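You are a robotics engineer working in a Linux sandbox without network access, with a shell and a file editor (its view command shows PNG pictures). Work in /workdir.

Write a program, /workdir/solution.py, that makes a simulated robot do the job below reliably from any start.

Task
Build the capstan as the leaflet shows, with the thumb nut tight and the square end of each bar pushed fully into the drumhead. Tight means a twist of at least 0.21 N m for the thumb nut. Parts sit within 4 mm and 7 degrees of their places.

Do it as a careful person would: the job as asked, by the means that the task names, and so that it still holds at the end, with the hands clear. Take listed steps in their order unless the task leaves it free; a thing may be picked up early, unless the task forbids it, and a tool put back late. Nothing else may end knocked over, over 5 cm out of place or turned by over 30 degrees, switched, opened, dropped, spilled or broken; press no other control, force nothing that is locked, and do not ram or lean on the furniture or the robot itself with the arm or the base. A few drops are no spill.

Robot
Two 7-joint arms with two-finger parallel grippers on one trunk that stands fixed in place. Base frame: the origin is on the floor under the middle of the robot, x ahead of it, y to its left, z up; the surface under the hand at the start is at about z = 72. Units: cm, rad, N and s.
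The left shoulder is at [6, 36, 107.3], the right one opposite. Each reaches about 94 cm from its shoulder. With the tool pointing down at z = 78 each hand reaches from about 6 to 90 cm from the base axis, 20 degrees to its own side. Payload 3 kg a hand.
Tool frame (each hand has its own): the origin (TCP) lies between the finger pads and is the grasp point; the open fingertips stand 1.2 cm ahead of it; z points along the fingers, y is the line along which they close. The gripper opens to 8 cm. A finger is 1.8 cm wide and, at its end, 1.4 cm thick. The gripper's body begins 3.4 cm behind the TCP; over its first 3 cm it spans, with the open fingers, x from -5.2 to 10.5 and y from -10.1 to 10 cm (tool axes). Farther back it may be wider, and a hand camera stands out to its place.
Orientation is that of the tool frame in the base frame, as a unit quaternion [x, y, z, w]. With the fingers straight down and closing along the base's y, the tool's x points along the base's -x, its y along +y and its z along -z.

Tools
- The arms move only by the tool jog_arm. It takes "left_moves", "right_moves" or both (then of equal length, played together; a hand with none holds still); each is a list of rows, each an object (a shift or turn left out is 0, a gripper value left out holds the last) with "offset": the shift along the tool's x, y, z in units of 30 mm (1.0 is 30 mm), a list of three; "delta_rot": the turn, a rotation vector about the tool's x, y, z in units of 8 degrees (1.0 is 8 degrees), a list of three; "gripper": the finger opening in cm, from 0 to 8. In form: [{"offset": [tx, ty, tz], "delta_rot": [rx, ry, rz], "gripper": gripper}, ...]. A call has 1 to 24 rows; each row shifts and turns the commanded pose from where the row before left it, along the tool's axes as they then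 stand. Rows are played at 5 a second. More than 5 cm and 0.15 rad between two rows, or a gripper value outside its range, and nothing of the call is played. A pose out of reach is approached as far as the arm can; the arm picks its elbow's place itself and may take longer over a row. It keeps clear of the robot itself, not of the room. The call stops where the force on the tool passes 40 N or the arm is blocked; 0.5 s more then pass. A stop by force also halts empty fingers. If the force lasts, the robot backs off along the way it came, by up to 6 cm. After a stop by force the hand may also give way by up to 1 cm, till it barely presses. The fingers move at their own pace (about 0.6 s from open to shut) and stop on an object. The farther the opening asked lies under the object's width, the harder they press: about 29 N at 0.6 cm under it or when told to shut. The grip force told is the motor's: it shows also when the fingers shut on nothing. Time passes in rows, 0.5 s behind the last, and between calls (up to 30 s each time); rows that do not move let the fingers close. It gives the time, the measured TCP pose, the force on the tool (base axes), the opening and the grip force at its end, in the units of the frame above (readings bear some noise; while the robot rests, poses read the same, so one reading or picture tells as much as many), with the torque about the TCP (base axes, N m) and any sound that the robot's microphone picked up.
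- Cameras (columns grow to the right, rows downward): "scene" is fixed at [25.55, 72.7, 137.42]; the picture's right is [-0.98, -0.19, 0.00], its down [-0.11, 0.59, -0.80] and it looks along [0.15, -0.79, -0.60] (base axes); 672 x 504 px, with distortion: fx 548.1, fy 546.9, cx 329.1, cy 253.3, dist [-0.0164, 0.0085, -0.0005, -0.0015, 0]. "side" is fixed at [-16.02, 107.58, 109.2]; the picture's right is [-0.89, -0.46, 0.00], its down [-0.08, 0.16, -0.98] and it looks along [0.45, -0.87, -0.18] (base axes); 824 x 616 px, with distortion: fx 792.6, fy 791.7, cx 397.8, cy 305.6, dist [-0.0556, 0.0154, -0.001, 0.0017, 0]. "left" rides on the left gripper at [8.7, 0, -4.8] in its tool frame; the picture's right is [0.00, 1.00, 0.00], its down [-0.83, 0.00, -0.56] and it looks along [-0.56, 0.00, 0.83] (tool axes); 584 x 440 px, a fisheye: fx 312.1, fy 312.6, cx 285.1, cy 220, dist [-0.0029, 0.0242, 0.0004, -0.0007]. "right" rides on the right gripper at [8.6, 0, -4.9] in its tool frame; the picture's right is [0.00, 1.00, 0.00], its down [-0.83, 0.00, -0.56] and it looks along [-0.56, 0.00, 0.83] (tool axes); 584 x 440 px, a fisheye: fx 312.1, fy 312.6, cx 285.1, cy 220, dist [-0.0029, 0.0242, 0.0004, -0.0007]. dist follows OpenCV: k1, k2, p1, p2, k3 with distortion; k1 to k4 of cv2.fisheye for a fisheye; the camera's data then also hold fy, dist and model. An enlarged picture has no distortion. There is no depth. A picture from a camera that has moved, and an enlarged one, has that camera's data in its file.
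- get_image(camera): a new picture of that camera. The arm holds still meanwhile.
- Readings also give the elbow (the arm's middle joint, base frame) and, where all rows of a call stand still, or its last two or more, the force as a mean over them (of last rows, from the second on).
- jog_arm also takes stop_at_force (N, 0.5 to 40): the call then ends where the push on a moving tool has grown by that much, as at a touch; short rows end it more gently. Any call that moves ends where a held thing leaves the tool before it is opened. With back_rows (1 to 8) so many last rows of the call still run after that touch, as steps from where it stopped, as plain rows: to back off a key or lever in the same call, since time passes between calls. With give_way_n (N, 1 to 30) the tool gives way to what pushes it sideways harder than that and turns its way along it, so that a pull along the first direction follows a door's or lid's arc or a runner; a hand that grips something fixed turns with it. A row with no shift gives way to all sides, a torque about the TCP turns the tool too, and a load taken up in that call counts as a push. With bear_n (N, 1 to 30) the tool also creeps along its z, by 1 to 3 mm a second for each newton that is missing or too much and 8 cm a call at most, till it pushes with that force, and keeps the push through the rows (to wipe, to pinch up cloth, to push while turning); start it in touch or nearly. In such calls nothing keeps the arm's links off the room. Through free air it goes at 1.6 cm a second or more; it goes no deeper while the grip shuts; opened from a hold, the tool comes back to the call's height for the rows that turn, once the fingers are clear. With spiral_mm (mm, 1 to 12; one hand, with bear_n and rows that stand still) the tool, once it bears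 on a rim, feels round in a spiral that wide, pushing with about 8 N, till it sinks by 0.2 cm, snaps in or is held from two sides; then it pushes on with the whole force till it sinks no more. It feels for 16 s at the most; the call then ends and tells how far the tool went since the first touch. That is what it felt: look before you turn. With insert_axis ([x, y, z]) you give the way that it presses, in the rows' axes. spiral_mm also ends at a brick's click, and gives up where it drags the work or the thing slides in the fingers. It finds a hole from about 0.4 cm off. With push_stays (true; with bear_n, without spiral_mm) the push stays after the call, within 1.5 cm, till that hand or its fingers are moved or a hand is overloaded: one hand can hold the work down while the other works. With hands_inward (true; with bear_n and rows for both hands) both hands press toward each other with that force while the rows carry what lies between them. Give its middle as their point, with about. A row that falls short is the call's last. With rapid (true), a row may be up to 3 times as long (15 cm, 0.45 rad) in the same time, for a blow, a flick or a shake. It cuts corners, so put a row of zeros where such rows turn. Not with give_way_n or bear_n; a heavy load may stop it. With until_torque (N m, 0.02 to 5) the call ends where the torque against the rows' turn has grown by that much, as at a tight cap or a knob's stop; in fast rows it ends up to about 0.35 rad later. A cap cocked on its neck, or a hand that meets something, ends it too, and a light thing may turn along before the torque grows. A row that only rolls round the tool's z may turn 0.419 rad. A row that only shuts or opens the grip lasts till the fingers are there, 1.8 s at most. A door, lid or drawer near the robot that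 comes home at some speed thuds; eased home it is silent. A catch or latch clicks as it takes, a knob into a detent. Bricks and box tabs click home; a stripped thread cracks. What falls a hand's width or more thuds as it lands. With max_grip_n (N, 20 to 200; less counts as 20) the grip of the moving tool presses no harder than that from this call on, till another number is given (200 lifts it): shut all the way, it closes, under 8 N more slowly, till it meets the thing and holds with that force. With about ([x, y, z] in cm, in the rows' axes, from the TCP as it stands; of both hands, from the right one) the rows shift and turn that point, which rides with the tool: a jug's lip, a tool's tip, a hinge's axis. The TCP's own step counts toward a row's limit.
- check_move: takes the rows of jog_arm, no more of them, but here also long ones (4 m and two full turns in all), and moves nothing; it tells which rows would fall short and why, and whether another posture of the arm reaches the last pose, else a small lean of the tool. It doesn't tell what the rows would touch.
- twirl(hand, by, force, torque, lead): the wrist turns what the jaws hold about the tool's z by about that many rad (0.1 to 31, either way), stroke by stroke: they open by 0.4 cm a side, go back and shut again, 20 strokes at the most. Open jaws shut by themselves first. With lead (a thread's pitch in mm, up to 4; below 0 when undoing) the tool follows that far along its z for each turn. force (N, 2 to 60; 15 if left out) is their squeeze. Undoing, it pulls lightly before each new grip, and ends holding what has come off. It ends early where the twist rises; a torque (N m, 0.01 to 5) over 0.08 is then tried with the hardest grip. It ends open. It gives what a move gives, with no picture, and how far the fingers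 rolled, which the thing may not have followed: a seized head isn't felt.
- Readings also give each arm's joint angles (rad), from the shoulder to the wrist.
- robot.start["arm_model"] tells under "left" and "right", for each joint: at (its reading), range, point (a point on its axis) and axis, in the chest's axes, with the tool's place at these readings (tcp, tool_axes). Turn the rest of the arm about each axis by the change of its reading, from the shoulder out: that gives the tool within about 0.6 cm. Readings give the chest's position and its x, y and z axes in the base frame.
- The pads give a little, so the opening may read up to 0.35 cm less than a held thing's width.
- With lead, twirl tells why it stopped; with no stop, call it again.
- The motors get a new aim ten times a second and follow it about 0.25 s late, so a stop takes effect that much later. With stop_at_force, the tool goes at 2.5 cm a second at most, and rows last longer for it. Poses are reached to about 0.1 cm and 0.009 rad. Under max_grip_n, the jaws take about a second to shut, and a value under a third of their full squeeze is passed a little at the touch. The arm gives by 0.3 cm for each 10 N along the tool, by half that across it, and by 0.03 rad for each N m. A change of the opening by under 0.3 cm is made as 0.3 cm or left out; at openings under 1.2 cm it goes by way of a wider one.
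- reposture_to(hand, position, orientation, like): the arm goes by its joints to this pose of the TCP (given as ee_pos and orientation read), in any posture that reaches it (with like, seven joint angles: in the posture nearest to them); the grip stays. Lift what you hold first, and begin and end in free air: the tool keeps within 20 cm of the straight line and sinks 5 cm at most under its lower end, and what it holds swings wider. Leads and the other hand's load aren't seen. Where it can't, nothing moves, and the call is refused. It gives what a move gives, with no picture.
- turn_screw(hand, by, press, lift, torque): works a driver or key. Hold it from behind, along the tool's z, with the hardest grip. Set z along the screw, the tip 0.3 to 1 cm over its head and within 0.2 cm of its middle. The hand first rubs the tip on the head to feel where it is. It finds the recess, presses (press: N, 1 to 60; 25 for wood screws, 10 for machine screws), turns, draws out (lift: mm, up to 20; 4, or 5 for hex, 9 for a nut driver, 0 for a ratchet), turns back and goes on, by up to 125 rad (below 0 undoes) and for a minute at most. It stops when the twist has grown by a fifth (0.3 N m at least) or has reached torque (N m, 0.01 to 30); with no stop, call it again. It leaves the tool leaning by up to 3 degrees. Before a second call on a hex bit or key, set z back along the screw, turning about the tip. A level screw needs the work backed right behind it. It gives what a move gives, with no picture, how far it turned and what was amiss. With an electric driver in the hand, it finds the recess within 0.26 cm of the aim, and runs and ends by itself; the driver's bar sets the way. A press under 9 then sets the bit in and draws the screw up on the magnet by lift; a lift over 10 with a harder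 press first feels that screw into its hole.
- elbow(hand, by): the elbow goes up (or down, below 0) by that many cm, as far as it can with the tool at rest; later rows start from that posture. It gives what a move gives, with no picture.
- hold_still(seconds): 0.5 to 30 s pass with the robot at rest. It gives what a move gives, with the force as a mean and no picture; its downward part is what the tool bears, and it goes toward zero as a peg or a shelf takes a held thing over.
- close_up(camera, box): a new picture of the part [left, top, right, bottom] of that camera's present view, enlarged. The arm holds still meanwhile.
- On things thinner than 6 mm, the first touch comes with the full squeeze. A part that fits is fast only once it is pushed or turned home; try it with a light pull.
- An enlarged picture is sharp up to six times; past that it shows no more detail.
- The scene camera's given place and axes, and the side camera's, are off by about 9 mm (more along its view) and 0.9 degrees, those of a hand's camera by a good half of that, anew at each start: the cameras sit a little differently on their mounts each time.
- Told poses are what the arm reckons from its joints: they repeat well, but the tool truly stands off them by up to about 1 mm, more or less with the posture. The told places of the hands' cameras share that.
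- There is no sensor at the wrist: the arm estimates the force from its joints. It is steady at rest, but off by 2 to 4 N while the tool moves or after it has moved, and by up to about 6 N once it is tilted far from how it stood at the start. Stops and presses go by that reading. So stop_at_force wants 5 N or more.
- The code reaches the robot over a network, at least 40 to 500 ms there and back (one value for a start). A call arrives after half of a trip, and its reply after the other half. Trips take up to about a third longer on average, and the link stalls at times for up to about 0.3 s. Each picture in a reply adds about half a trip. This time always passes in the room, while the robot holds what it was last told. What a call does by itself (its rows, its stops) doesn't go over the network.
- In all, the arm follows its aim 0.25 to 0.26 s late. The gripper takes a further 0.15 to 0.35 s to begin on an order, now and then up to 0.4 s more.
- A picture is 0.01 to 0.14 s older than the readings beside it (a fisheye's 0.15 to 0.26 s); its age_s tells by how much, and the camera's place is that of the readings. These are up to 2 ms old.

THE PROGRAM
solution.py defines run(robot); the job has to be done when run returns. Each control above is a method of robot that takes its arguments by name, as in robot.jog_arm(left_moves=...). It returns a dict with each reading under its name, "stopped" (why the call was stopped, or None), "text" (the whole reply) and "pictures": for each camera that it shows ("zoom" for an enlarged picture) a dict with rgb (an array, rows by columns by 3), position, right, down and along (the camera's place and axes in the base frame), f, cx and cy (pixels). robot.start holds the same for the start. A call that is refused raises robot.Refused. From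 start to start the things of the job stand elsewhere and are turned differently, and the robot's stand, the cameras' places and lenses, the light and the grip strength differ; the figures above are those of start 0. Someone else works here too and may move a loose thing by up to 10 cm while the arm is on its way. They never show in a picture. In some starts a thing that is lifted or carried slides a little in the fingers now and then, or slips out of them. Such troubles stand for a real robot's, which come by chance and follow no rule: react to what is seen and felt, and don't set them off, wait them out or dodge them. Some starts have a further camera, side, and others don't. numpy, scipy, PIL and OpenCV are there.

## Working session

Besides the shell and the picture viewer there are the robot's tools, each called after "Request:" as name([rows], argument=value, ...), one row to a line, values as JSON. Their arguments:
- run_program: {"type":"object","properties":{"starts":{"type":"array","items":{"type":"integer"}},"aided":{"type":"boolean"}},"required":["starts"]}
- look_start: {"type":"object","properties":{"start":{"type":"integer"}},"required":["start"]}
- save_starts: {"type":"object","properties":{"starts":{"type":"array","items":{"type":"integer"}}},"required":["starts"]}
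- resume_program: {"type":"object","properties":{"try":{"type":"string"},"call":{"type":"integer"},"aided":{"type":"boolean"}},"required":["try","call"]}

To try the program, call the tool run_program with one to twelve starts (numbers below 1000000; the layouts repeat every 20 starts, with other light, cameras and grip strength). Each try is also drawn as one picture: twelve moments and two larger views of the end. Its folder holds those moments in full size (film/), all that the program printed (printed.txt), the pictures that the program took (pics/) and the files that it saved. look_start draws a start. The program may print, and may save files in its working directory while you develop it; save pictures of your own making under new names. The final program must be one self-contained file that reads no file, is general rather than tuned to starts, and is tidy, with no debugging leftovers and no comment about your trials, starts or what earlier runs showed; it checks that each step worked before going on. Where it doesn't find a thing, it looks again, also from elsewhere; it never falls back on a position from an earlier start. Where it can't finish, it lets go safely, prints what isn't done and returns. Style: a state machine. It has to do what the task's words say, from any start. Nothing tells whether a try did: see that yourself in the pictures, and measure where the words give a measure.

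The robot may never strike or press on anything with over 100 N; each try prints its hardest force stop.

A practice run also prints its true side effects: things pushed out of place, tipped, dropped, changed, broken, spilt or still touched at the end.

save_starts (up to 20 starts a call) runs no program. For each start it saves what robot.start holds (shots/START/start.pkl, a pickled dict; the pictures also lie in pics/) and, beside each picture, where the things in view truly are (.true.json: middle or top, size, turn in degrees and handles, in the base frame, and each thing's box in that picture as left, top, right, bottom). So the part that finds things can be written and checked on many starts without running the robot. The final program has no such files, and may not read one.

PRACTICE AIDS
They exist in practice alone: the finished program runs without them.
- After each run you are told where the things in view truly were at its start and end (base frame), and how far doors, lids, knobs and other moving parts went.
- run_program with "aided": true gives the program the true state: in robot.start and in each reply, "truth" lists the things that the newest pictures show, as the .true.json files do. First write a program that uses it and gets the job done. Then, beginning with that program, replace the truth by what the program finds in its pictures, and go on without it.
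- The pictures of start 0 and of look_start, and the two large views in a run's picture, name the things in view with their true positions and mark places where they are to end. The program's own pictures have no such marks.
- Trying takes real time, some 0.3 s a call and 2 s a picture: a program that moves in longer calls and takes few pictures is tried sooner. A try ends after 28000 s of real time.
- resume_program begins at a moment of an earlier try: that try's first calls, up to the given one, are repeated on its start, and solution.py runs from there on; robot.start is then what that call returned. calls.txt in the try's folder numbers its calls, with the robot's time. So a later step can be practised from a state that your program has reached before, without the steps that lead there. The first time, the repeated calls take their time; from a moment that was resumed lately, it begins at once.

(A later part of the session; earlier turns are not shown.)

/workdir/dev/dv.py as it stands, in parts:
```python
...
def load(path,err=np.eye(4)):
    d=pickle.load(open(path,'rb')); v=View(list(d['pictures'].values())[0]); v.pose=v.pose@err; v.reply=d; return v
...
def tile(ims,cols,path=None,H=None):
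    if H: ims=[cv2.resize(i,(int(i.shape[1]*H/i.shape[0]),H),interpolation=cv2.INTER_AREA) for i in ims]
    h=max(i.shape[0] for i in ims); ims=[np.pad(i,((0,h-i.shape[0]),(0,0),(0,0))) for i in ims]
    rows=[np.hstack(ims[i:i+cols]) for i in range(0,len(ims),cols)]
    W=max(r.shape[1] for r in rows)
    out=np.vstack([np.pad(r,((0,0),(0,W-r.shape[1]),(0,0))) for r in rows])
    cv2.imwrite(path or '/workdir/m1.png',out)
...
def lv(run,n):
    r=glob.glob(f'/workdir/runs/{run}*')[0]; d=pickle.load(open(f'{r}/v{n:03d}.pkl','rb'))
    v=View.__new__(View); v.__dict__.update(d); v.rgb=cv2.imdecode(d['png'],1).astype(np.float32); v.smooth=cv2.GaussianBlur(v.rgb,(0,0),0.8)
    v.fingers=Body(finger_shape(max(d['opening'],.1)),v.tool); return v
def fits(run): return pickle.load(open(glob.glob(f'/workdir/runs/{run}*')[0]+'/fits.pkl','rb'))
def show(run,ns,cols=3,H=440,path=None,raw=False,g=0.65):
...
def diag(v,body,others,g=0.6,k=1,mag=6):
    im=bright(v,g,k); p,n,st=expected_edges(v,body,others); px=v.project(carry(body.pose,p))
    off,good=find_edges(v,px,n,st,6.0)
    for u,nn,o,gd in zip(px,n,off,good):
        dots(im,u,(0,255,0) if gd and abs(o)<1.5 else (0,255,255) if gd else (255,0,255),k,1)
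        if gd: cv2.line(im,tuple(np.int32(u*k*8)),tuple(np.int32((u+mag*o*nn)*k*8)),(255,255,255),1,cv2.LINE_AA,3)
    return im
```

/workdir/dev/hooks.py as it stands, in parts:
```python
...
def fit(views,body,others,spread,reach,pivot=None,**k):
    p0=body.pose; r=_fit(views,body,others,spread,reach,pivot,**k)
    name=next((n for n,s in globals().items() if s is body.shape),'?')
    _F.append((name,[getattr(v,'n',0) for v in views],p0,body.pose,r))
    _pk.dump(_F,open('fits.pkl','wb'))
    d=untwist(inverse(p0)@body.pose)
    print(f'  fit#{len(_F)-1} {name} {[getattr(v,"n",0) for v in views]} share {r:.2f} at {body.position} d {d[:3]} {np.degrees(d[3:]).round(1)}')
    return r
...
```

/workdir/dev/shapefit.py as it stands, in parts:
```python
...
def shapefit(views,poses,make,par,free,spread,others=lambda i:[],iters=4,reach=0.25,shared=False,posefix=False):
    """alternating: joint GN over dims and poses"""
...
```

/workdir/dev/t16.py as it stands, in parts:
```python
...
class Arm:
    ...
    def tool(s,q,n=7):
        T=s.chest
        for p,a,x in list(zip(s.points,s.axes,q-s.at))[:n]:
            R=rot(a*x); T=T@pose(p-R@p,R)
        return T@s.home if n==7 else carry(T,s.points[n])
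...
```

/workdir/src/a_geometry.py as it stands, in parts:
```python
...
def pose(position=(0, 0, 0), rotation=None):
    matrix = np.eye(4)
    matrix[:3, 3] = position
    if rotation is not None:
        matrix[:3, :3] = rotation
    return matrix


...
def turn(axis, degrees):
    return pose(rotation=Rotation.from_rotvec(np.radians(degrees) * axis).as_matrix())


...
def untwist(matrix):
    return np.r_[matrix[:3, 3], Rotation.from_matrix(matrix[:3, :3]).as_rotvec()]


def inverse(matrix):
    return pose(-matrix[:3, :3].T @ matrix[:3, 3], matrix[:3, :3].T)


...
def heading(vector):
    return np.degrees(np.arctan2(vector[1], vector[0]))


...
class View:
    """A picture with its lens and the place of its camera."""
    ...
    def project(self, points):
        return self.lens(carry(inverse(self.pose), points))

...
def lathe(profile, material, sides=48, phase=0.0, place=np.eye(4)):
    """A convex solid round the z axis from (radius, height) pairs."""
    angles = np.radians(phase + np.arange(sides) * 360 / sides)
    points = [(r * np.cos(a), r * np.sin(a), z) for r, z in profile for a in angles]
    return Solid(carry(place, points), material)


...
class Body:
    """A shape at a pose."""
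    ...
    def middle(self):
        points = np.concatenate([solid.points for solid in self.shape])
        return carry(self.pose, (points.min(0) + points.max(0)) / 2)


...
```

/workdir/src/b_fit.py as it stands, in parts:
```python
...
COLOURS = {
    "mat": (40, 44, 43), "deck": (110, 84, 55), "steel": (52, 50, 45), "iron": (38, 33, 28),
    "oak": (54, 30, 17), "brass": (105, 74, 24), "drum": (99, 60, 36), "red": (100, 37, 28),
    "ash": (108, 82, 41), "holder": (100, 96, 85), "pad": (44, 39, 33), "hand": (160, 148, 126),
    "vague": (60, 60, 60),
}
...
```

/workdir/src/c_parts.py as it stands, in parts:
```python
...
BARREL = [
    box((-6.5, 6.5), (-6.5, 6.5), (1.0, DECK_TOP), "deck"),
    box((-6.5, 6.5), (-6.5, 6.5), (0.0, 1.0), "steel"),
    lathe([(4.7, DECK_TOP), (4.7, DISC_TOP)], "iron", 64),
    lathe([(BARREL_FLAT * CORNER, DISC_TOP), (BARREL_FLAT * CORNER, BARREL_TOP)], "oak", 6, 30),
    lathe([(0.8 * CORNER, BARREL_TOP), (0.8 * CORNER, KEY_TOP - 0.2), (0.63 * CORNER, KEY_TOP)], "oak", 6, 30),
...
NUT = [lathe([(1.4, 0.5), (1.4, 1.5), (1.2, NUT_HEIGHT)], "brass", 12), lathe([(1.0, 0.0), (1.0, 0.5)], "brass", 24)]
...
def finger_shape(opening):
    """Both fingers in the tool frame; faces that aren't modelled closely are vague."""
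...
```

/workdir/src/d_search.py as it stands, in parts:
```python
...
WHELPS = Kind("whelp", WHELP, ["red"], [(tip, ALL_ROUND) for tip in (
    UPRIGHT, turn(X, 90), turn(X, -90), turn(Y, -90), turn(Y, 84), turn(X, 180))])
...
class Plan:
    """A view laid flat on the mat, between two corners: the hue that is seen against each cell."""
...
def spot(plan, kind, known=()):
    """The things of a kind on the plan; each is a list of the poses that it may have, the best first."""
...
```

```bash
cd /workdir && grep -v "^    t\|^  fit\|^  look" runs/024_start1/printed.txt | cut -c1-260 | head -120; cd dev; python3 -c "
from dv import *
show('024',[105,106,107,108],cols=4,H=380)"
```

```text
calibrated right 6 0.7262936080543199 [ 8.27 -0.01 -4.58] [59.    5.03 72.72] 90.32919642033593
calibrated left 6 0.6394265232974911 [ 8.15  0.03 -4.33] [59.01  4.96 72.8 ] 89.97030563678896
drumhead [([44.0, 14.1, 74.6], 0, 1.0)]
whelp [([53.7, 23.5, 75.8], -75, 1.0), ([53.7, 29.4, 75.8], 75, 1.0), ([59.8, 23.8, 75.8], 60, 1.0), ([59.7, 29.3, 75.8], 60, 1.0), ([65.9, 23.4, 75.8], -60, 1.0), ([65.7, 29.1, 75.8], -120, 1.0), ([53.6, 26.7, 74.0], 90, 0.0), ([66.3, 32.1, 74.0], -105, 0.0)]
bar [([49.8, -19.0, 73.3], 90, 1.0), ([54.0, -19.0, 73.3], -90, 1.0), ([45.5, -19.1, 73.3], -90, 1.0), ([58.3, -19.1, 73.3], -90, 1.0), ([62.6, -19.1, 73.3], -90, 1.0), ([66.9, -18.9, 73.3], -90, 1.0), ([37.7, 46.2, 73.3], -130, 1.0), ([34.6, 46.9, 73.3], -120
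thumb nut [([53.3, 15.2, 74.3], 150, 0.0)]
STATE 49.3 call 34 real 56 cpu 11
CHOSE whelp 1 90 left [59.83 23.8  75.8 ]
measured 0.6495901639344263 [59.56 24.55 72.81] -89.99359656691128 [ 0. -0.  1.] True
way 0.4938058897513 left [ 1.17  0.    5.8  -3.14  0.    0.16] None
hold planned [-0.04  0.02  0.03  0.    0.   -0.  ]
hold seen [-0.01  0.04 -0.02  0.    0.   -0.  ]
above [ 0.02 -0.    1.58]
felt [0.03 0.02 0.06]
CHECK whelp 1 0.7205882352941176 [ 0.02  0.03  0.04  0.    0.   -0.  ]
STATE 94.2 call 57 real 110 cpu 18
CHOSE whelp 3 -150 left [53.74 23.51 75.8 ]
no whelp at [53.74 23.51 75.8 ]
STATE 98.0 call 60 real 113 cpu 18
CHOSE whelp 5 -30 left [53.57 26.68 73.98]
measured 0.7566844919786097 [53.57 30.08 72.82] -90.1018446793535 [-0. -0.  1.] True
way 1.052181375171571 left [ 1.17  0.    5.8  -3.14  0.    0.16] None
hold planned [ 0.04 -0.05 -0.   -0.    0.   -0.  ]
hold seen [-0.01  0.   -0.02 -0.    0.01 -0.  ]
above [0.07 0.01 1.6 ]
felt [ 0.08 -0.05  0.09]
CHECK whelp 5 0.7222222222222222 [ 0.02 -0.02  0.02  0.    0.   -0.  ]
STATE 136.7 call 83 real 160 cpu 24
CHOSE whelp 4 -90 left [59.66 29.29 75.8 ]
measured 0.7865707434052758 [59.52 30.08 72.84] -90.31069679666226 [0. 0. 1.] True
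way 0.629490536074614 left [ 1.17  0.    5.8  -3.14  0.    0.16] None
hold planned [ 0.05 -0.02 -0.02 -0.01 -0.    0.  ]
hold seen [ 0.02  0.01 -0.01 -0.    0.    0.  ]
above [0.04 0.03 1.63]
felt [0.09 0.02 0.04]
CHECK whelp 4 0.7014925373134329 [ 0.03 -0.02  0.03 -0.    0.   -0.  ]
STATE 176.7 call 108 real 203 cpu 30
CHOSE whelp 2 150 left [53.71 29.39 75.8 ]
no whelp at [53.71 29.39 75.8 ]
STATE 181.4 call 111 real 207 cpu 30
CHOSE whelp 6 30 left [65.89 23.39 75.8 ]
no whelp at [65.89 23.39 75.8 ]
STATE 187.7 call 116 real 213 cpu 31
CHOSE whelp 2 150 left [65.71 29.13 75.8 ]
no whelp at [65.71 29.13 75.8 ]
STATE 192.2 call 119 real 217 cpu 31
CHOSE whelp 2 150 left [66.35 32.09 73.98]
no whelp at [66.35 32.09 73.98]
STATE 194.2 call 121 real 219 cpu 32
drumhead [([44.1, 14.1, 74.6], 0, 1.0)]
whelp [([66.0, 23.7, 75.8], 30, 1.0), ([65.7, 29.1, 75.8], -120, 1.0), ([66.3, 32.2, 74.0], -105, 0.0)]
bar [([49.7, -19.1, 73.3], -90, 1.0), ([54.0, -19.1, 73.3], -90, 1.0), ([45.4, -19.2, 73.3], -90, 1.0), ([58.3, -19.1, 73.3], -90, 1.0), ([62.6, -19.0, 73.3], -90, 1.0), ([66.8, -19.0, 73.3], -90, 1.0), ([37.8, 46.2, 73.3], -130, 1.0), ([34.6, 46.9, 73.3], -12
thumb nut [([53.3, 15.1, 74.3], 180, 0.0)]
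STATE 200.6 call 126 real 227 cpu 35
CHOSE whelp 2 150 left [66.02 23.75 75.8 ]
no whelp at [66.02 23.75 75.8 ]
STATE 213.2 call 132 real 236 cpu 36
CHOSE whelp 2 150 left [65.73 29.09 75.8 ]
measured 0.8215962441314554 [65.52 30.09 72.88] -90.10406728863674 [-0. -0.  1.] True
way 0.4995279288263912 left [ 1.17  0.    5.8  -3.14  0.    0.16] None
hold planned [ 0.11  0.02 -0.04  0.   -0.   -0.  ]
hold seen [ 0.06  0.04 -0.05  0.    0.01 -0.  ]
above [0.03 0.06 1.68]
felt [0.02 0.03 0.07]
CHECK whelp 2 0.7636363636363637 [ 0.03  0.    0.02 -0.    0.   -0.  ]
STATE 250.4 call 156 real 279 cpu 41
CHOSE whelp 3 -150 left [66.25 32.22 73.98]
no whelp at [66.25 32.22 73.98]
STATE 254.8 call 160 real 283 cpu 41
drumhead [([44.1, 14.1, 74.6], 0, 1.0)]
whelp [([65.9, 23.8, 75.8], 30, 1.0)]
bar [([49.8, -19.0, 73.3], 90, 1.0), ([54.1, -19.1, 73.3], -90, 1.0), ([45.5, -19.0, 73.3], 90, 1.0), ([58.3, -19.0, 73.3], -90, 1.0), ([62.6, -19.0, 73.3], -90, 1.0), ([66.9, -19.1, 73.3], -90, 1.0), ([34.7, -24.5, 73.3], -90, 1.0), ([37.8, 46.3, 73.3], -130,
thumb nut [([53.3, 15.1, 74.3], 180, 0.0)]
STATE 260.9 call 165 real 291 cpu 44
CHOSE whelp 3 -150 left [65.87 23.8  75.8 ]
no whelp at [65.87 23.8  75.8 ]
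STATE 273.4 call 171 real 300 cpu 45
drumhead [([44.0, 13.9, 74.6], 0, 1.0)]
whelp [([53.9, 24.0, 75.8], 60, 1.0), ([65.9, 23.6, 75.8], -135, 1.0), ([66.9, 26.8, 74.0], -120, 0.0)]
bar [([45.6, -19.0, 73.3], -90, 1.0), ([49.9, -18.9, 73.3], -90, 1.0), ([54.2, -18.8, 73.3], -90, 1.0), ([58.5, -18.8, 73.3], -90, 1.0), ([62.7, -18.9, 73.3], -90, 1.0), ([67.0, -18.9, 73.3], -90, 1.0), ([38.3, 46.8, 73.3], 45, 1.0), ([37.7, 50.1, 73.3], 30, 1
thumb nut [([53.3, 15.0, 74.3], 180, 0.0)]
STATE 279.5 call 176 real 308 cpu 47
CHOSE whelp 3 -150 left [66.92 26.81 73.98]
no whelp at [66.92 26.81 73.98]
STATE 287.7 call 180 real 312 cpu 48
CHOSE whelp 3 -150 left [53.87 23.96 75.8 ]
no whelp at [53.87 23.96 75.8 ]
STATE 294.8 call 186 real 318 cpu 48
CHOSE whelp 3 -150 left [65.9  23.65 75.8 ]
no whelp at [65.9  23.65 75.8 ]
STATE 303.6 call 192 real 324 cpu 49
drumhead [([44.1, 14.2, 74.6], 0, 1.0)]
whelp [([53.7, 23.3, 75.8], -90, 1.0), ([66.0, 23.5, 75.8], -60, 1.0)]
bar [([54.1, -19.1, 73.3], -90, 1.0), ([58.3, -18.9, 73.3], 90, 1.0), ([49.8, -19.2, 73.3], -90, 1.0), ([62.6, -19.2, 73.3], -90, 1.0), ([45.5, -19.2, 73.3], -90, 1.0), ([66.9, -19.1, 73.3], -90, 1.0)]
thumb nut [([53.7, 15.3, 74.3], -120, 0.0)]
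STATE 310.5 call 197 real 332 cpu 51
CHOSE whelp 3 -150 left [53.71 23.31 75.8 ]
no whelp at [53.71 23.31 75.8 ]
STATE 322.0 call 203 real 339 cpu 52
CHOSE whelp 3 -150 left [65.95 23.46 75.8 ]
no whelp at [65.95 23.46 75.8 ]
STATE 330.6 call 209 real 346 cpu 52
drumhead [([44.0, 14.1, 74.6], 0, 1.0)]
whelp [([53.8, 23.4, 75.8], -60, 1.0), ([66.0, 23.4, 75.8], -45, 1.0)]
bar [([45.7, -19.1, 73.3], -90, 1.0), ([50.0, -19.1, 73.3], -90, 1.0), ([38.0, 47.0, 73.3], 45, 1.0), ([54.3, -19.2, 73.3], -90, 1.0), ([37.6, 50.2, 73.3], 35, 1.0), ([58.5, -19.2, 73.3], -90, 1.0), ([62.8, -19.1, 73.3], -90, 1.0), ([67.1, -19.1, 73.3], -90, 1
thumb nut [([53.1, 15.4, 74.3], -90, 0.0)]
STATE 337.6 call 214 real 354 cpu 55
CHOSE whelp 6 30 left [53.79 23.4  75.8 ]
measured 0.7485493230174082 [53.53 24.56 72.78] -89.96458940775081 [-0. -0.  1.] True
way 0.47645557484292966 left [ 1.17  0.    5.8  -3.14  0.    0.16] None
hold planned [-0.04  0.05 -0.03  0.    0.    0.  ]
hold seen [ 0.    0.02 -0.05 -0.    0.    0.  ]
above [ 0.04 -0.15  1.63]
felt [ 0.06 -0.07  0.1 ]
CHECK whelp 6 0.7090909090909091 [ 0.03 -0.01  0.01  0.    0.01 -0.  ]
STATE 380.6 call 238 real 405 cpu 61
CHOSE whelp 3 -150 left [65.98 23.4  75.8 ]
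no whelp at [65.98 23.4  75.8 ]
STATE 390.3 call 244 real 412 cpu 61
drumhead [([44.2, 14.1, 74.6], 0, 1.0)]
```

View /workdir/m1.png

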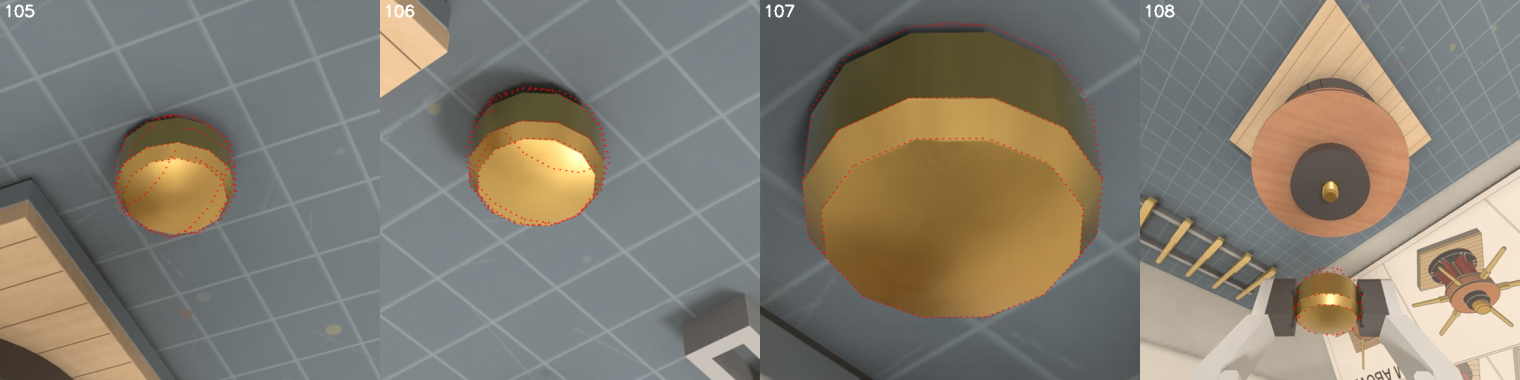

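```bash
cd /workdir && grep -B4 "^no whelp" runs/024_start1/printed.txt | grep "look\|^no\|fit" | cut -c1-120 | head -40; cd dev; python3 -c "
from dv import *
show('024',[1,2,15,16,22,33,35,36],cols=4,H=330,raw=True)"
```

```text
  look v022 left zoom
no whelp at [53.74 23.51 75.8 ]
  look v033 left zoom
no whelp at [53.71 29.39 75.8 ]
  look v034 left zoom
  look v035 left zoom
no whelp at [65.89 23.39 75.8 ]
  look v036 left zoom
no whelp at [65.71 29.13 75.8 ]
  look v037 left zoom
no whelp at [66.35 32.09 73.98]
  look v040 left zoom
  look v041 left zoom
no whelp at [66.02 23.75 75.8 ]
  look v047 left zoom
no whelp at [66.25 32.22 73.98]
  look v050 left zoom
  look v051 left zoom
no whelp at [65.87 23.8  75.8 ]
  look v054 left zoom
no whelp at [66.92 26.81 73.98]
  look v055 left zoom
  look v056 left zoom
no whelp at [53.87 23.96 75.8 ]
  look v057 left zoom
  look v058 left zoom
no whelp at [65.9  23.65 75.8 ]
  look v061 left zoom
  look v062 left zoom
no whelp at [53.71 23.31 75.8 ]
  look v063 left zoom
  look v064 left zoom
no whelp at [65.95 23.46 75.8 ]
  look v072 left zoom
  look v073 left zoom
no whelp at [65.98 23.4  75.8 ]
  look v076 left zoom
  look v077 left zoom
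no whelp at [66.01 23.34 75.8 ]
  look v080 left zoom
```

View /workdir/m1.png

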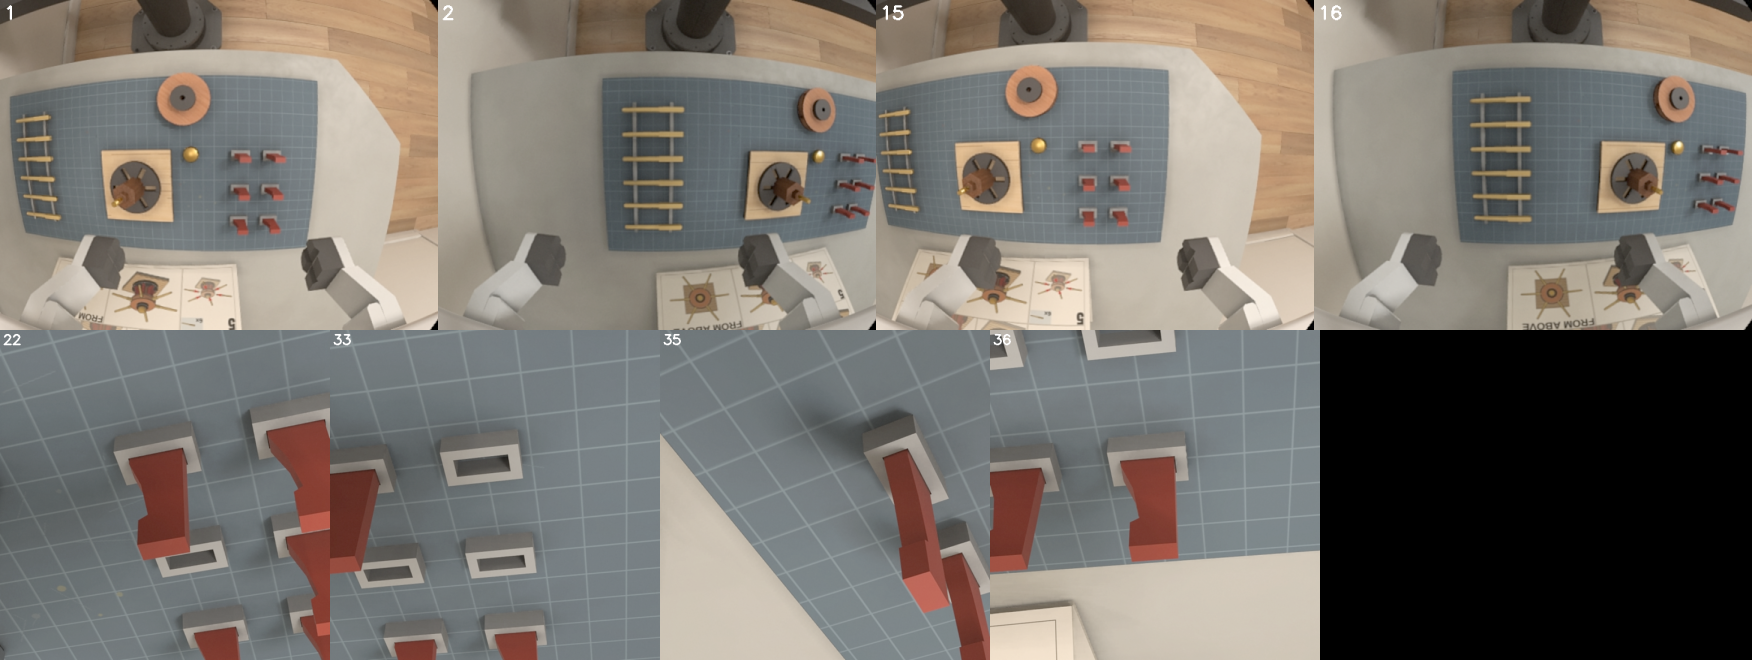

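```bash
cd /workdir/dev && cat > t18.py <<'EOF'
from dv import *
st=pickle.load(open(sorted(glob.glob('/workdir/runs/024*/state_*.pkl'))[0],'rb'))
for n,p in ((22,(53.7,23.5,75.8)),(35,(65.9,23.4,75.8)),(36,(65.7,29.1,75.8))):
    v=lv('024',n); p=np.array(p)
    for g in spot(Plan(v,p[:2]-12,p[:2]+12),WHELPS): print(n,[(b.middle.round(1).tolist(),round(float(b.pose[2,2]),1),round(heading(b.pose[:3,0]))) for b in g][:5])
ims=[]
b=Body(BARREL,st['barrel']); b.pose=pose((59.01,4.96,72.8))@turn(Z,89.97)
for n in (9,11,13):
    v=lv('024',n); v.pose=v.tool@st['hands'][0][0]; ims.append(diag(v,b,[],mag=6)); print(v.rgb.shape,v.focal)
tile(ims,3,H=560)
EOF
python3 t18.py
```

```text
22 [([55.1, 29.2, 75.8], -1.0, -45), ([54.9, 29.2, 75.8], -1.0, -75), ([55.3, 29.2, 75.8], -1.0, -15), ([55.1, 29.3, 75.8], 1.0, 150), ([55.2, 29.2, 75.8], -1.0, -105)]
22 [([56.7, 23.0, 73.3], 0.0, -105), ([56.6, 23.2, 73.3], 0.0, 75), ([56.6, 23.0, 73.3], 0.0, -105), ([53.8, 23.6, 75.8], 1.0, -60), ([53.5, 23.6, 75.8], 1.0, -105)]
35 [([65.4, 24.8, 75.8], -1.0, 120), ([66.6, 31.2, 73.3], 0.0, 0), ([66.1, 29.6, 74.3], 0.1, 105), ([66.6, 28.0, 73.3], 0.0, 0), ([66.3, 28.2, 73.3], 0.0, 165)]
36 [([68.7, 28.7, 73.3], 0.0, -90), ([68.7, 29.2, 73.3], 0.0, 90), ([69.0, 29.2, 73.3], 0.0, 75), ([68.9, 28.7, 73.3], 0.0, -105), ([66.0, 29.0, 75.8], 1.0, -45)]
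36 [([68.9, 22.6, 73.3], 0.0, 75), ([68.8, 22.2, 73.3], 0.0, -105), ([68.8, 22.6, 73.3], 0.0, 60), ([66.0, 23.6, 75.8], 1.0, -60), ([68.8, 22.2, 73.3], 0.0, -120)]
(584, 584, 3) [683.3 683.3]
(584, 584, 3) [759.1 759.1]
(584, 584, 3) [729.8 729.8]
```

View /workdir/m1.png

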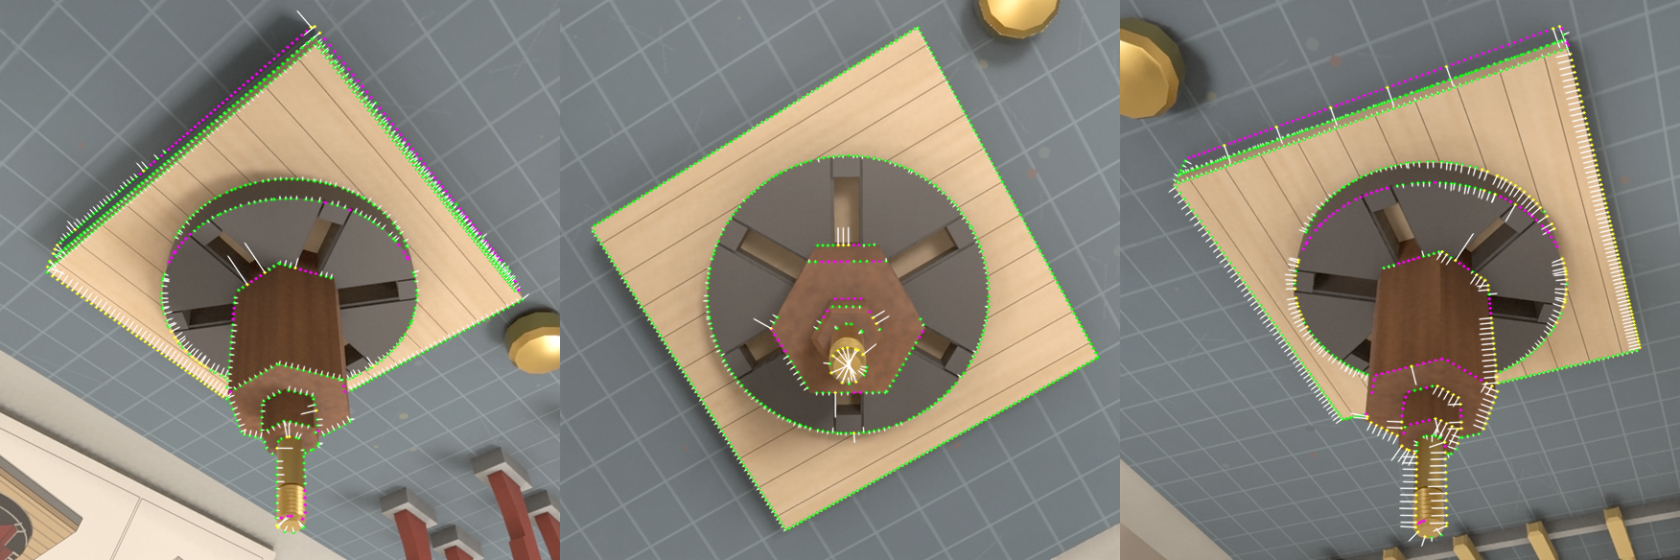

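```bash
cd /workdir/dev && cat > t19.py <<'EOF'
from dv import *
F=fits('024'); ims=[]
for n in (105,106,107):
    v=lv('024',n); b=Body(NUT,pose((53.3,15,72.85))@turn(Z,3))
    print(fit([v],b,[v.fingers],(.2,.2,.01,.1,.1,8),.4),b.position); ims.append(diag(v,b,[v.fingers],mag=3)[:, :])
v=lv('024',108); b=Body(NUT,F[317][3]); im=diag(v,b,[v.fingers],k=3,mag=3); u=np.int32(v.project(b.middle)*3); ims.append(im[u[1]-250:u[1]+250,u[0]-250:u[0]+250])
tile(ims,4,H=460)
EOF
python3 t19.py
```

```text
0.5806451612903226 [53.22  15.011 72.848]
0.5481171548117155 [53.28  14.968 72.848]
0.1189083820662768 [53.078 15.141 72.849]
```

View /workdir/m1.png

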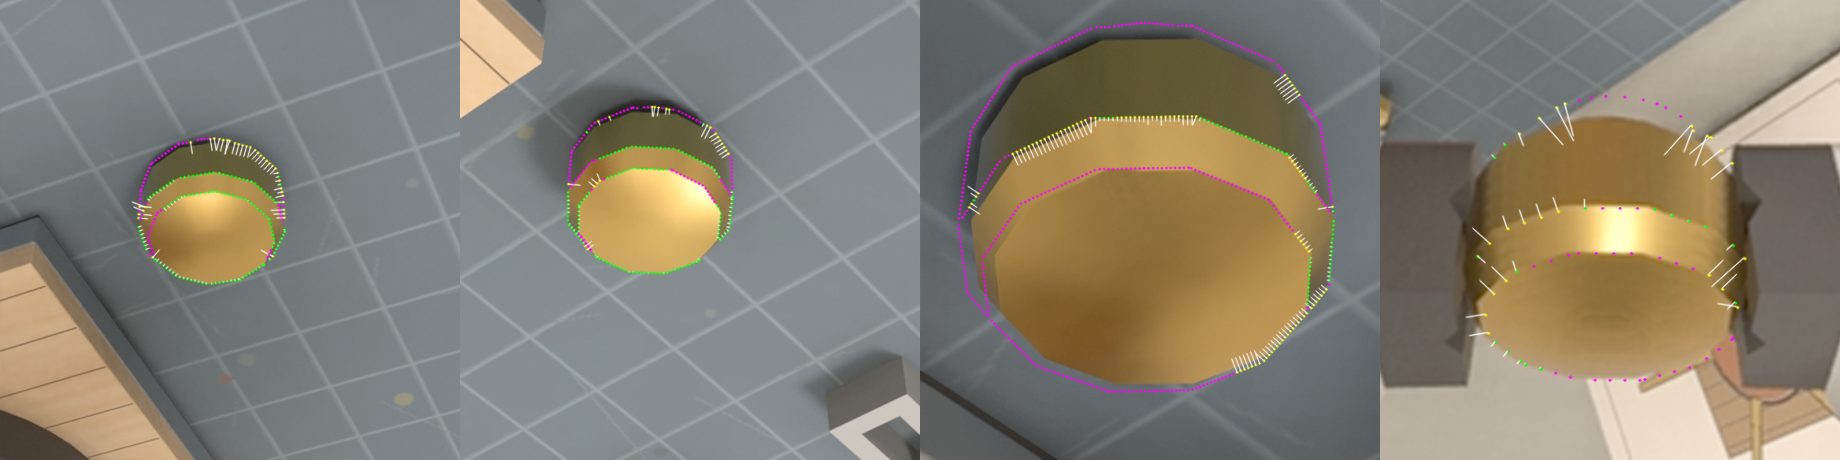

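```bash
cd /workdir/dev && cat > t20.py <<'EOF'
from dv import *
ims=[]
for run,ns in (('024',(15,16,38,39)),('012',(15,16))):
    st=pickle.load(open(sorted(glob.glob(f'/workdir/runs/{run}*/state_*.pkl'))[0],'rb'))
    for n in ns:
        v=lv(run,n); m=st['hands'][v.side=='right'][0]; v.pose=v.tool@m
        b=Body(finger_shape(v.opening),v.tool)
        COLOURS['mat']=(110,108,100)
        s=fit([v],b,[],(.3,.3,.3,0,0,0),.5); print(run,n,v.side,v.opening,m[:3,3],round(s,2),untwist(inverse(v.tool)@b.pose)[:3])
        if n==15:
            im=diag(v,b,[],k=3,mag=1); ims.append(im[870:1200,200:1500])
for run in ('024','012'):
  s=run=='024'
  st=pickle.load(open(f'/workdir/shots/{int(s)}/start.pkl','rb'))
  for side in('left','right'):
    T=pose(st[side+'_ee_pos'],Rotation.from_quat(st[side+'_orientation']).as_matrix()); print((inverse(T)@View(st['pictures'][side]).pose)[:3,3],st['pictures'][side]['f'])
tile(ims,1)
EOF
python3 t20.py; cat shapefit.py | head -40
```

```text
024 15 left 8.0 [ 8.153  0.031 -4.327] 0.84 [-0.046 -0.055  0.103]
024 16 right 8.0 [ 8.268 -0.013 -4.583] 0.81 [-0.033 -0.046  0.133]
024 38 left 8.0 [ 8.153  0.031 -4.327] 0.84 [-0.046 -0.055  0.103]
024 39 right 8.0 [ 8.268 -0.013 -4.583] 0.71 [-0.033 -0.047  0.048]
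012 15 left 8.01 [ 7.936 -0.333 -4.998] 0.84 [-0.022 -0.023  0.06 ]
012 16 right 8.01 [ 8.932  0.134 -5.136] 0.87 [-0.029  0.029  0.081]
[ 8.6   0.13 -4.94] 312.1
[ 8.68   0.047 -4.9  ] 312.1
[ 8.74  0.17 -4.84] 312.1
[ 8.7   0.05 -4.85] 312.1
from dv import *
from scipy.spatial import cKDTree
def shapefit(views,poses,make,par,free,spread,others=lambda i:[],iters=4,reach=0.25,shared=False,posefix=False):
    """alternating: joint GN over dims and poses"""
    par=dict(par); poses=list(poses); sp=np.array(spread)*np.repeat([1,np.pi/180],3); fr=np.nonzero(sp)[0]
    for it in range(iters):
        shape=make(**par); data=[]
        for i,(v,T) in enumerate(zip(views,poses)):
            b=Body(shape,T); p,n,s=expected_edges(v,b,others(i),3)
            P=carry(T,p); px=v.project(P); w=max(3,reach*0.5**it*v.focal[0]/np.linalg.norm(P.mean(0)-v.eye))
            o,g=find_edges(v,px,n,s,w); data.append((p[g],n[g],px[g],o[g],w))
        shapes=[make(**{**par,k:par[k]+0.01}) for k in free]
        rows=[];res=[];sc=[]
        npose=1 if shared else len(views)
        for i,(v,T) in enumerate(zip(views,poses)):
            p,n,px,o,w=data[i]; J=np.zeros((len(p),len(free)+len(fr)*npose))
            e=carry(inverse(T),v.eye)
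            def dense(sh):
                q,t=(np.concatenate(a) for a in zip(*[s.outline(e,T[2,:3],0.01) for s in sh])); return q,t
            for k,sh in enumerate(shapes):
                q,t=dense(sh); _,j=cKDTree(q).query(p); qq=q[j]+t[j]*np.sum((p-q[j])*t[j],1)[:,None]
                J[:,k]=np.sum((v.project(carry(T,qq))-px)*n,1)/0.01
            for k,a in enumerate(fr):
                st=np.zeros(6); st[a]=1e-4
                J[:,len(free)+(0 if shared else i*len(fr))+k]=np.sum((v.project(carry(T@twist(st),p))-px)*n,1)/1e-4
            rows.append(J);res.append(o);sc.append(np.full(len(o),max(0.6,w/4)))
        J=np.vstack(rows);r=np.concatenate(res);sc=np.concatenate(sc); x=np.zeros(J.shape[1])
        pr=np.r_[np.full(len(free),0.3),np.tile(sp[fr],npose)]
        for _ in range(10):
            w=1/(1+((r-J@x)/sc)**2)**2/sc**2
            H=J.T@(J*w[:,None])+np.diag(1/pr**2); x=np.linalg.solve(H,J.T@(w*r))
        for k,nm in enumerate(free): par[nm]+=x[k]
        for i in range(len(views)):
            st=np.zeros(6); o=len(free)+(0 if shared else i*len(fr)); st[fr]=x[o:o+len(fr)]; poses[i]=poses[i]@twist(st)
        sd=np.sqrt(np.diag(np.linalg.inv(H)))
    print('med res',np.median(np.abs(r-J@x)).round(3),{k:f'{par[k]:.3f}+-{sd[i]:.3f}' for i,k in enumerate(free)})
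    return par,poses
```

View /workdir/m1.png

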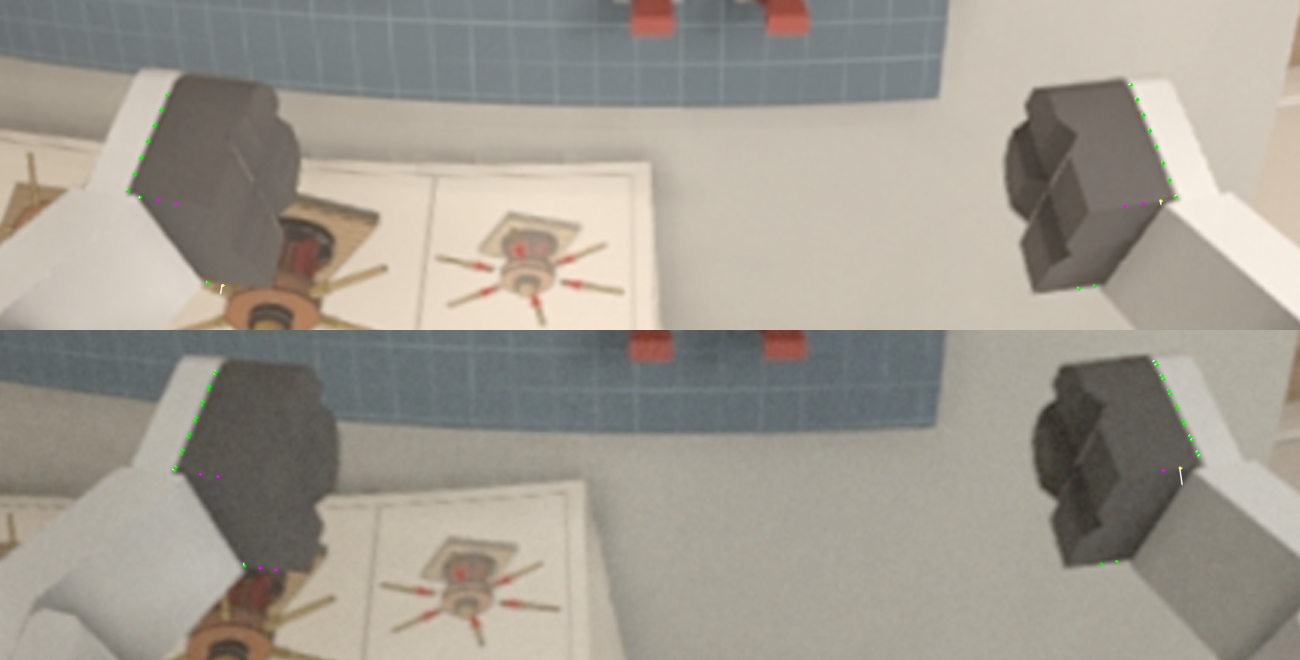

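```bash
cd /workdir/dev && cat > t21.py <<'EOF'
from shapefit import *
make=lambda R,zb,zt,rt,H:[lathe([(R,zb),(R,zt),(rt,H)],'brass',12),lathe([(1.0,0),(1.0,zb)],'brass',24)]
V=[lv('024',n) for n in (105,106,107)]
P=[pose((53.27,15,72.8))@turn(Z,3),pose((53.3,15,72.8))@turn(Z,3),pose((53.18,15.1,72.8))@turn(Z,3)]
par,P=shapefit(V,P,make,dict(R=1.37,zb=.6,zt=1.5,rt=1.17,H=1.75),['R','zb','zt','rt','H'],(.2,.2,.001,0,0,5),iters=6,reach=.2)
print([p[:3,3] for p in P])
tile([diag(v,Body(make(**par),p),[],mag=3) for v,p in zip(V,P)],3,H=420)
EOF
python3 t21.py
```

```text
med res 0.147 {'R': '1.426+-0.001', 'zb': '0.217+-0.006', 'zt': '1.125+-0.005', 'rt': '1.220+-0.001', 'H': '1.438+-0.005'}
[array([53.569, 14.857, 72.8  ]), array([53.529, 15.252, 72.8  ]), array([53.415, 14.898, 72.8  ])]
```

View /workdir/m1.png

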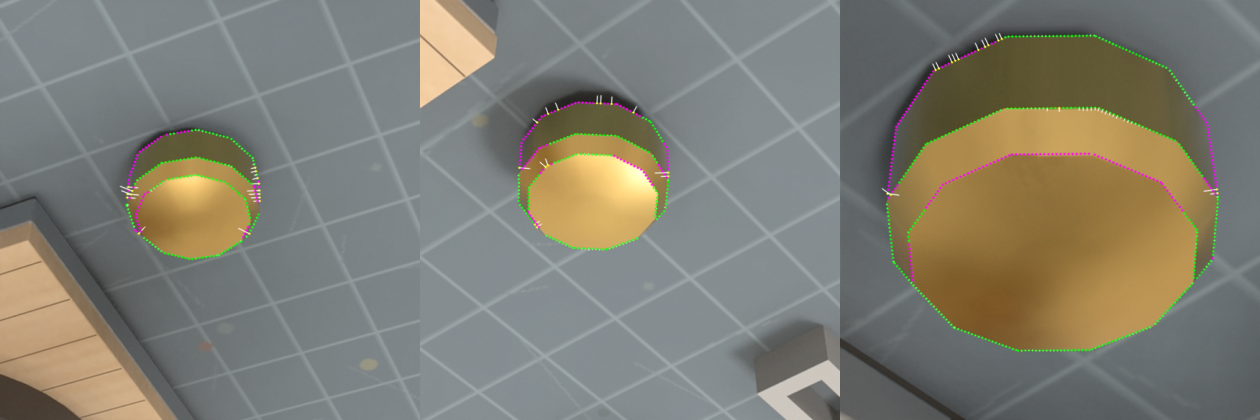

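```bash
cd /workdir/dev && cat > t21.py <<'EOF'
from shapefit import *
make=lambda R,zb,zt,rt,H:[lathe([(R,zb),(R,zt),(rt,H)],'brass',12),lathe([(1.0,0),(1.0,zb)],'brass',24)]
V=[lv('024',n) for n in (105,106,107)]
P=[pose((53.27,15,72.8))@turn(Z,3),pose((53.3,15,72.8))@turn(Z,3),pose((53.25,15.05,72.65))@turn(Z,3)]
par,P=shapefit(V,P,make,dict(R=1.39,zb=.6,zt=1.5,rt=1.19,H=1.8),['R','zb','zt','rt'],(.2,.2,.3,0,0,5),iters=6,reach=.2)
print([p[:3,3] for p in P])
F=fits('013'); 
for f in F:
    if f[0]=='NUT' and f[4]>.4: print(f[1],f[3][:3,3],round(f[4],2))
EOF
python3 t21.py | head -20; grep -n "hold\|above\|touch" /workdir/runs/014*/printed.txt | head
```

```text
med res 0.13 {'R': '1.473+-0.009', 'zb': '0.538+-0.008', 'zt': '1.477+-0.002', 'rt': '1.261+-0.008'}
[array([54.093, 14.615, 71.816]), array([53.877, 15.655, 71.862]), array([53.625, 14.709, 72.181])]
34:hold planned [ 0.07  0.01  0.01  0.   -0.   -0.  ]
40:hold seen [ 0.08 -0.01 -0.04 -0.   -0.01 -0.  ]
43:above [-0.05 -0.11  1.11 -0.    0.   -0.  ]
45:touch [-0.03  0.05  0.73  0.    0.   -0.  ]
74:hold planned [ 0.07  0.    0.03  0.   -0.    0.  ]
80:hold seen [ 0.1  -0.05 -0.07  0.   -0.02  0.  ]
110:hold planned [ 0.01 -0.05  0.04 -0.    0.   -0.  ]
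116:hold seen [ 0.05 -0.02  0.01 -0.   -0.   -0.  ]
```

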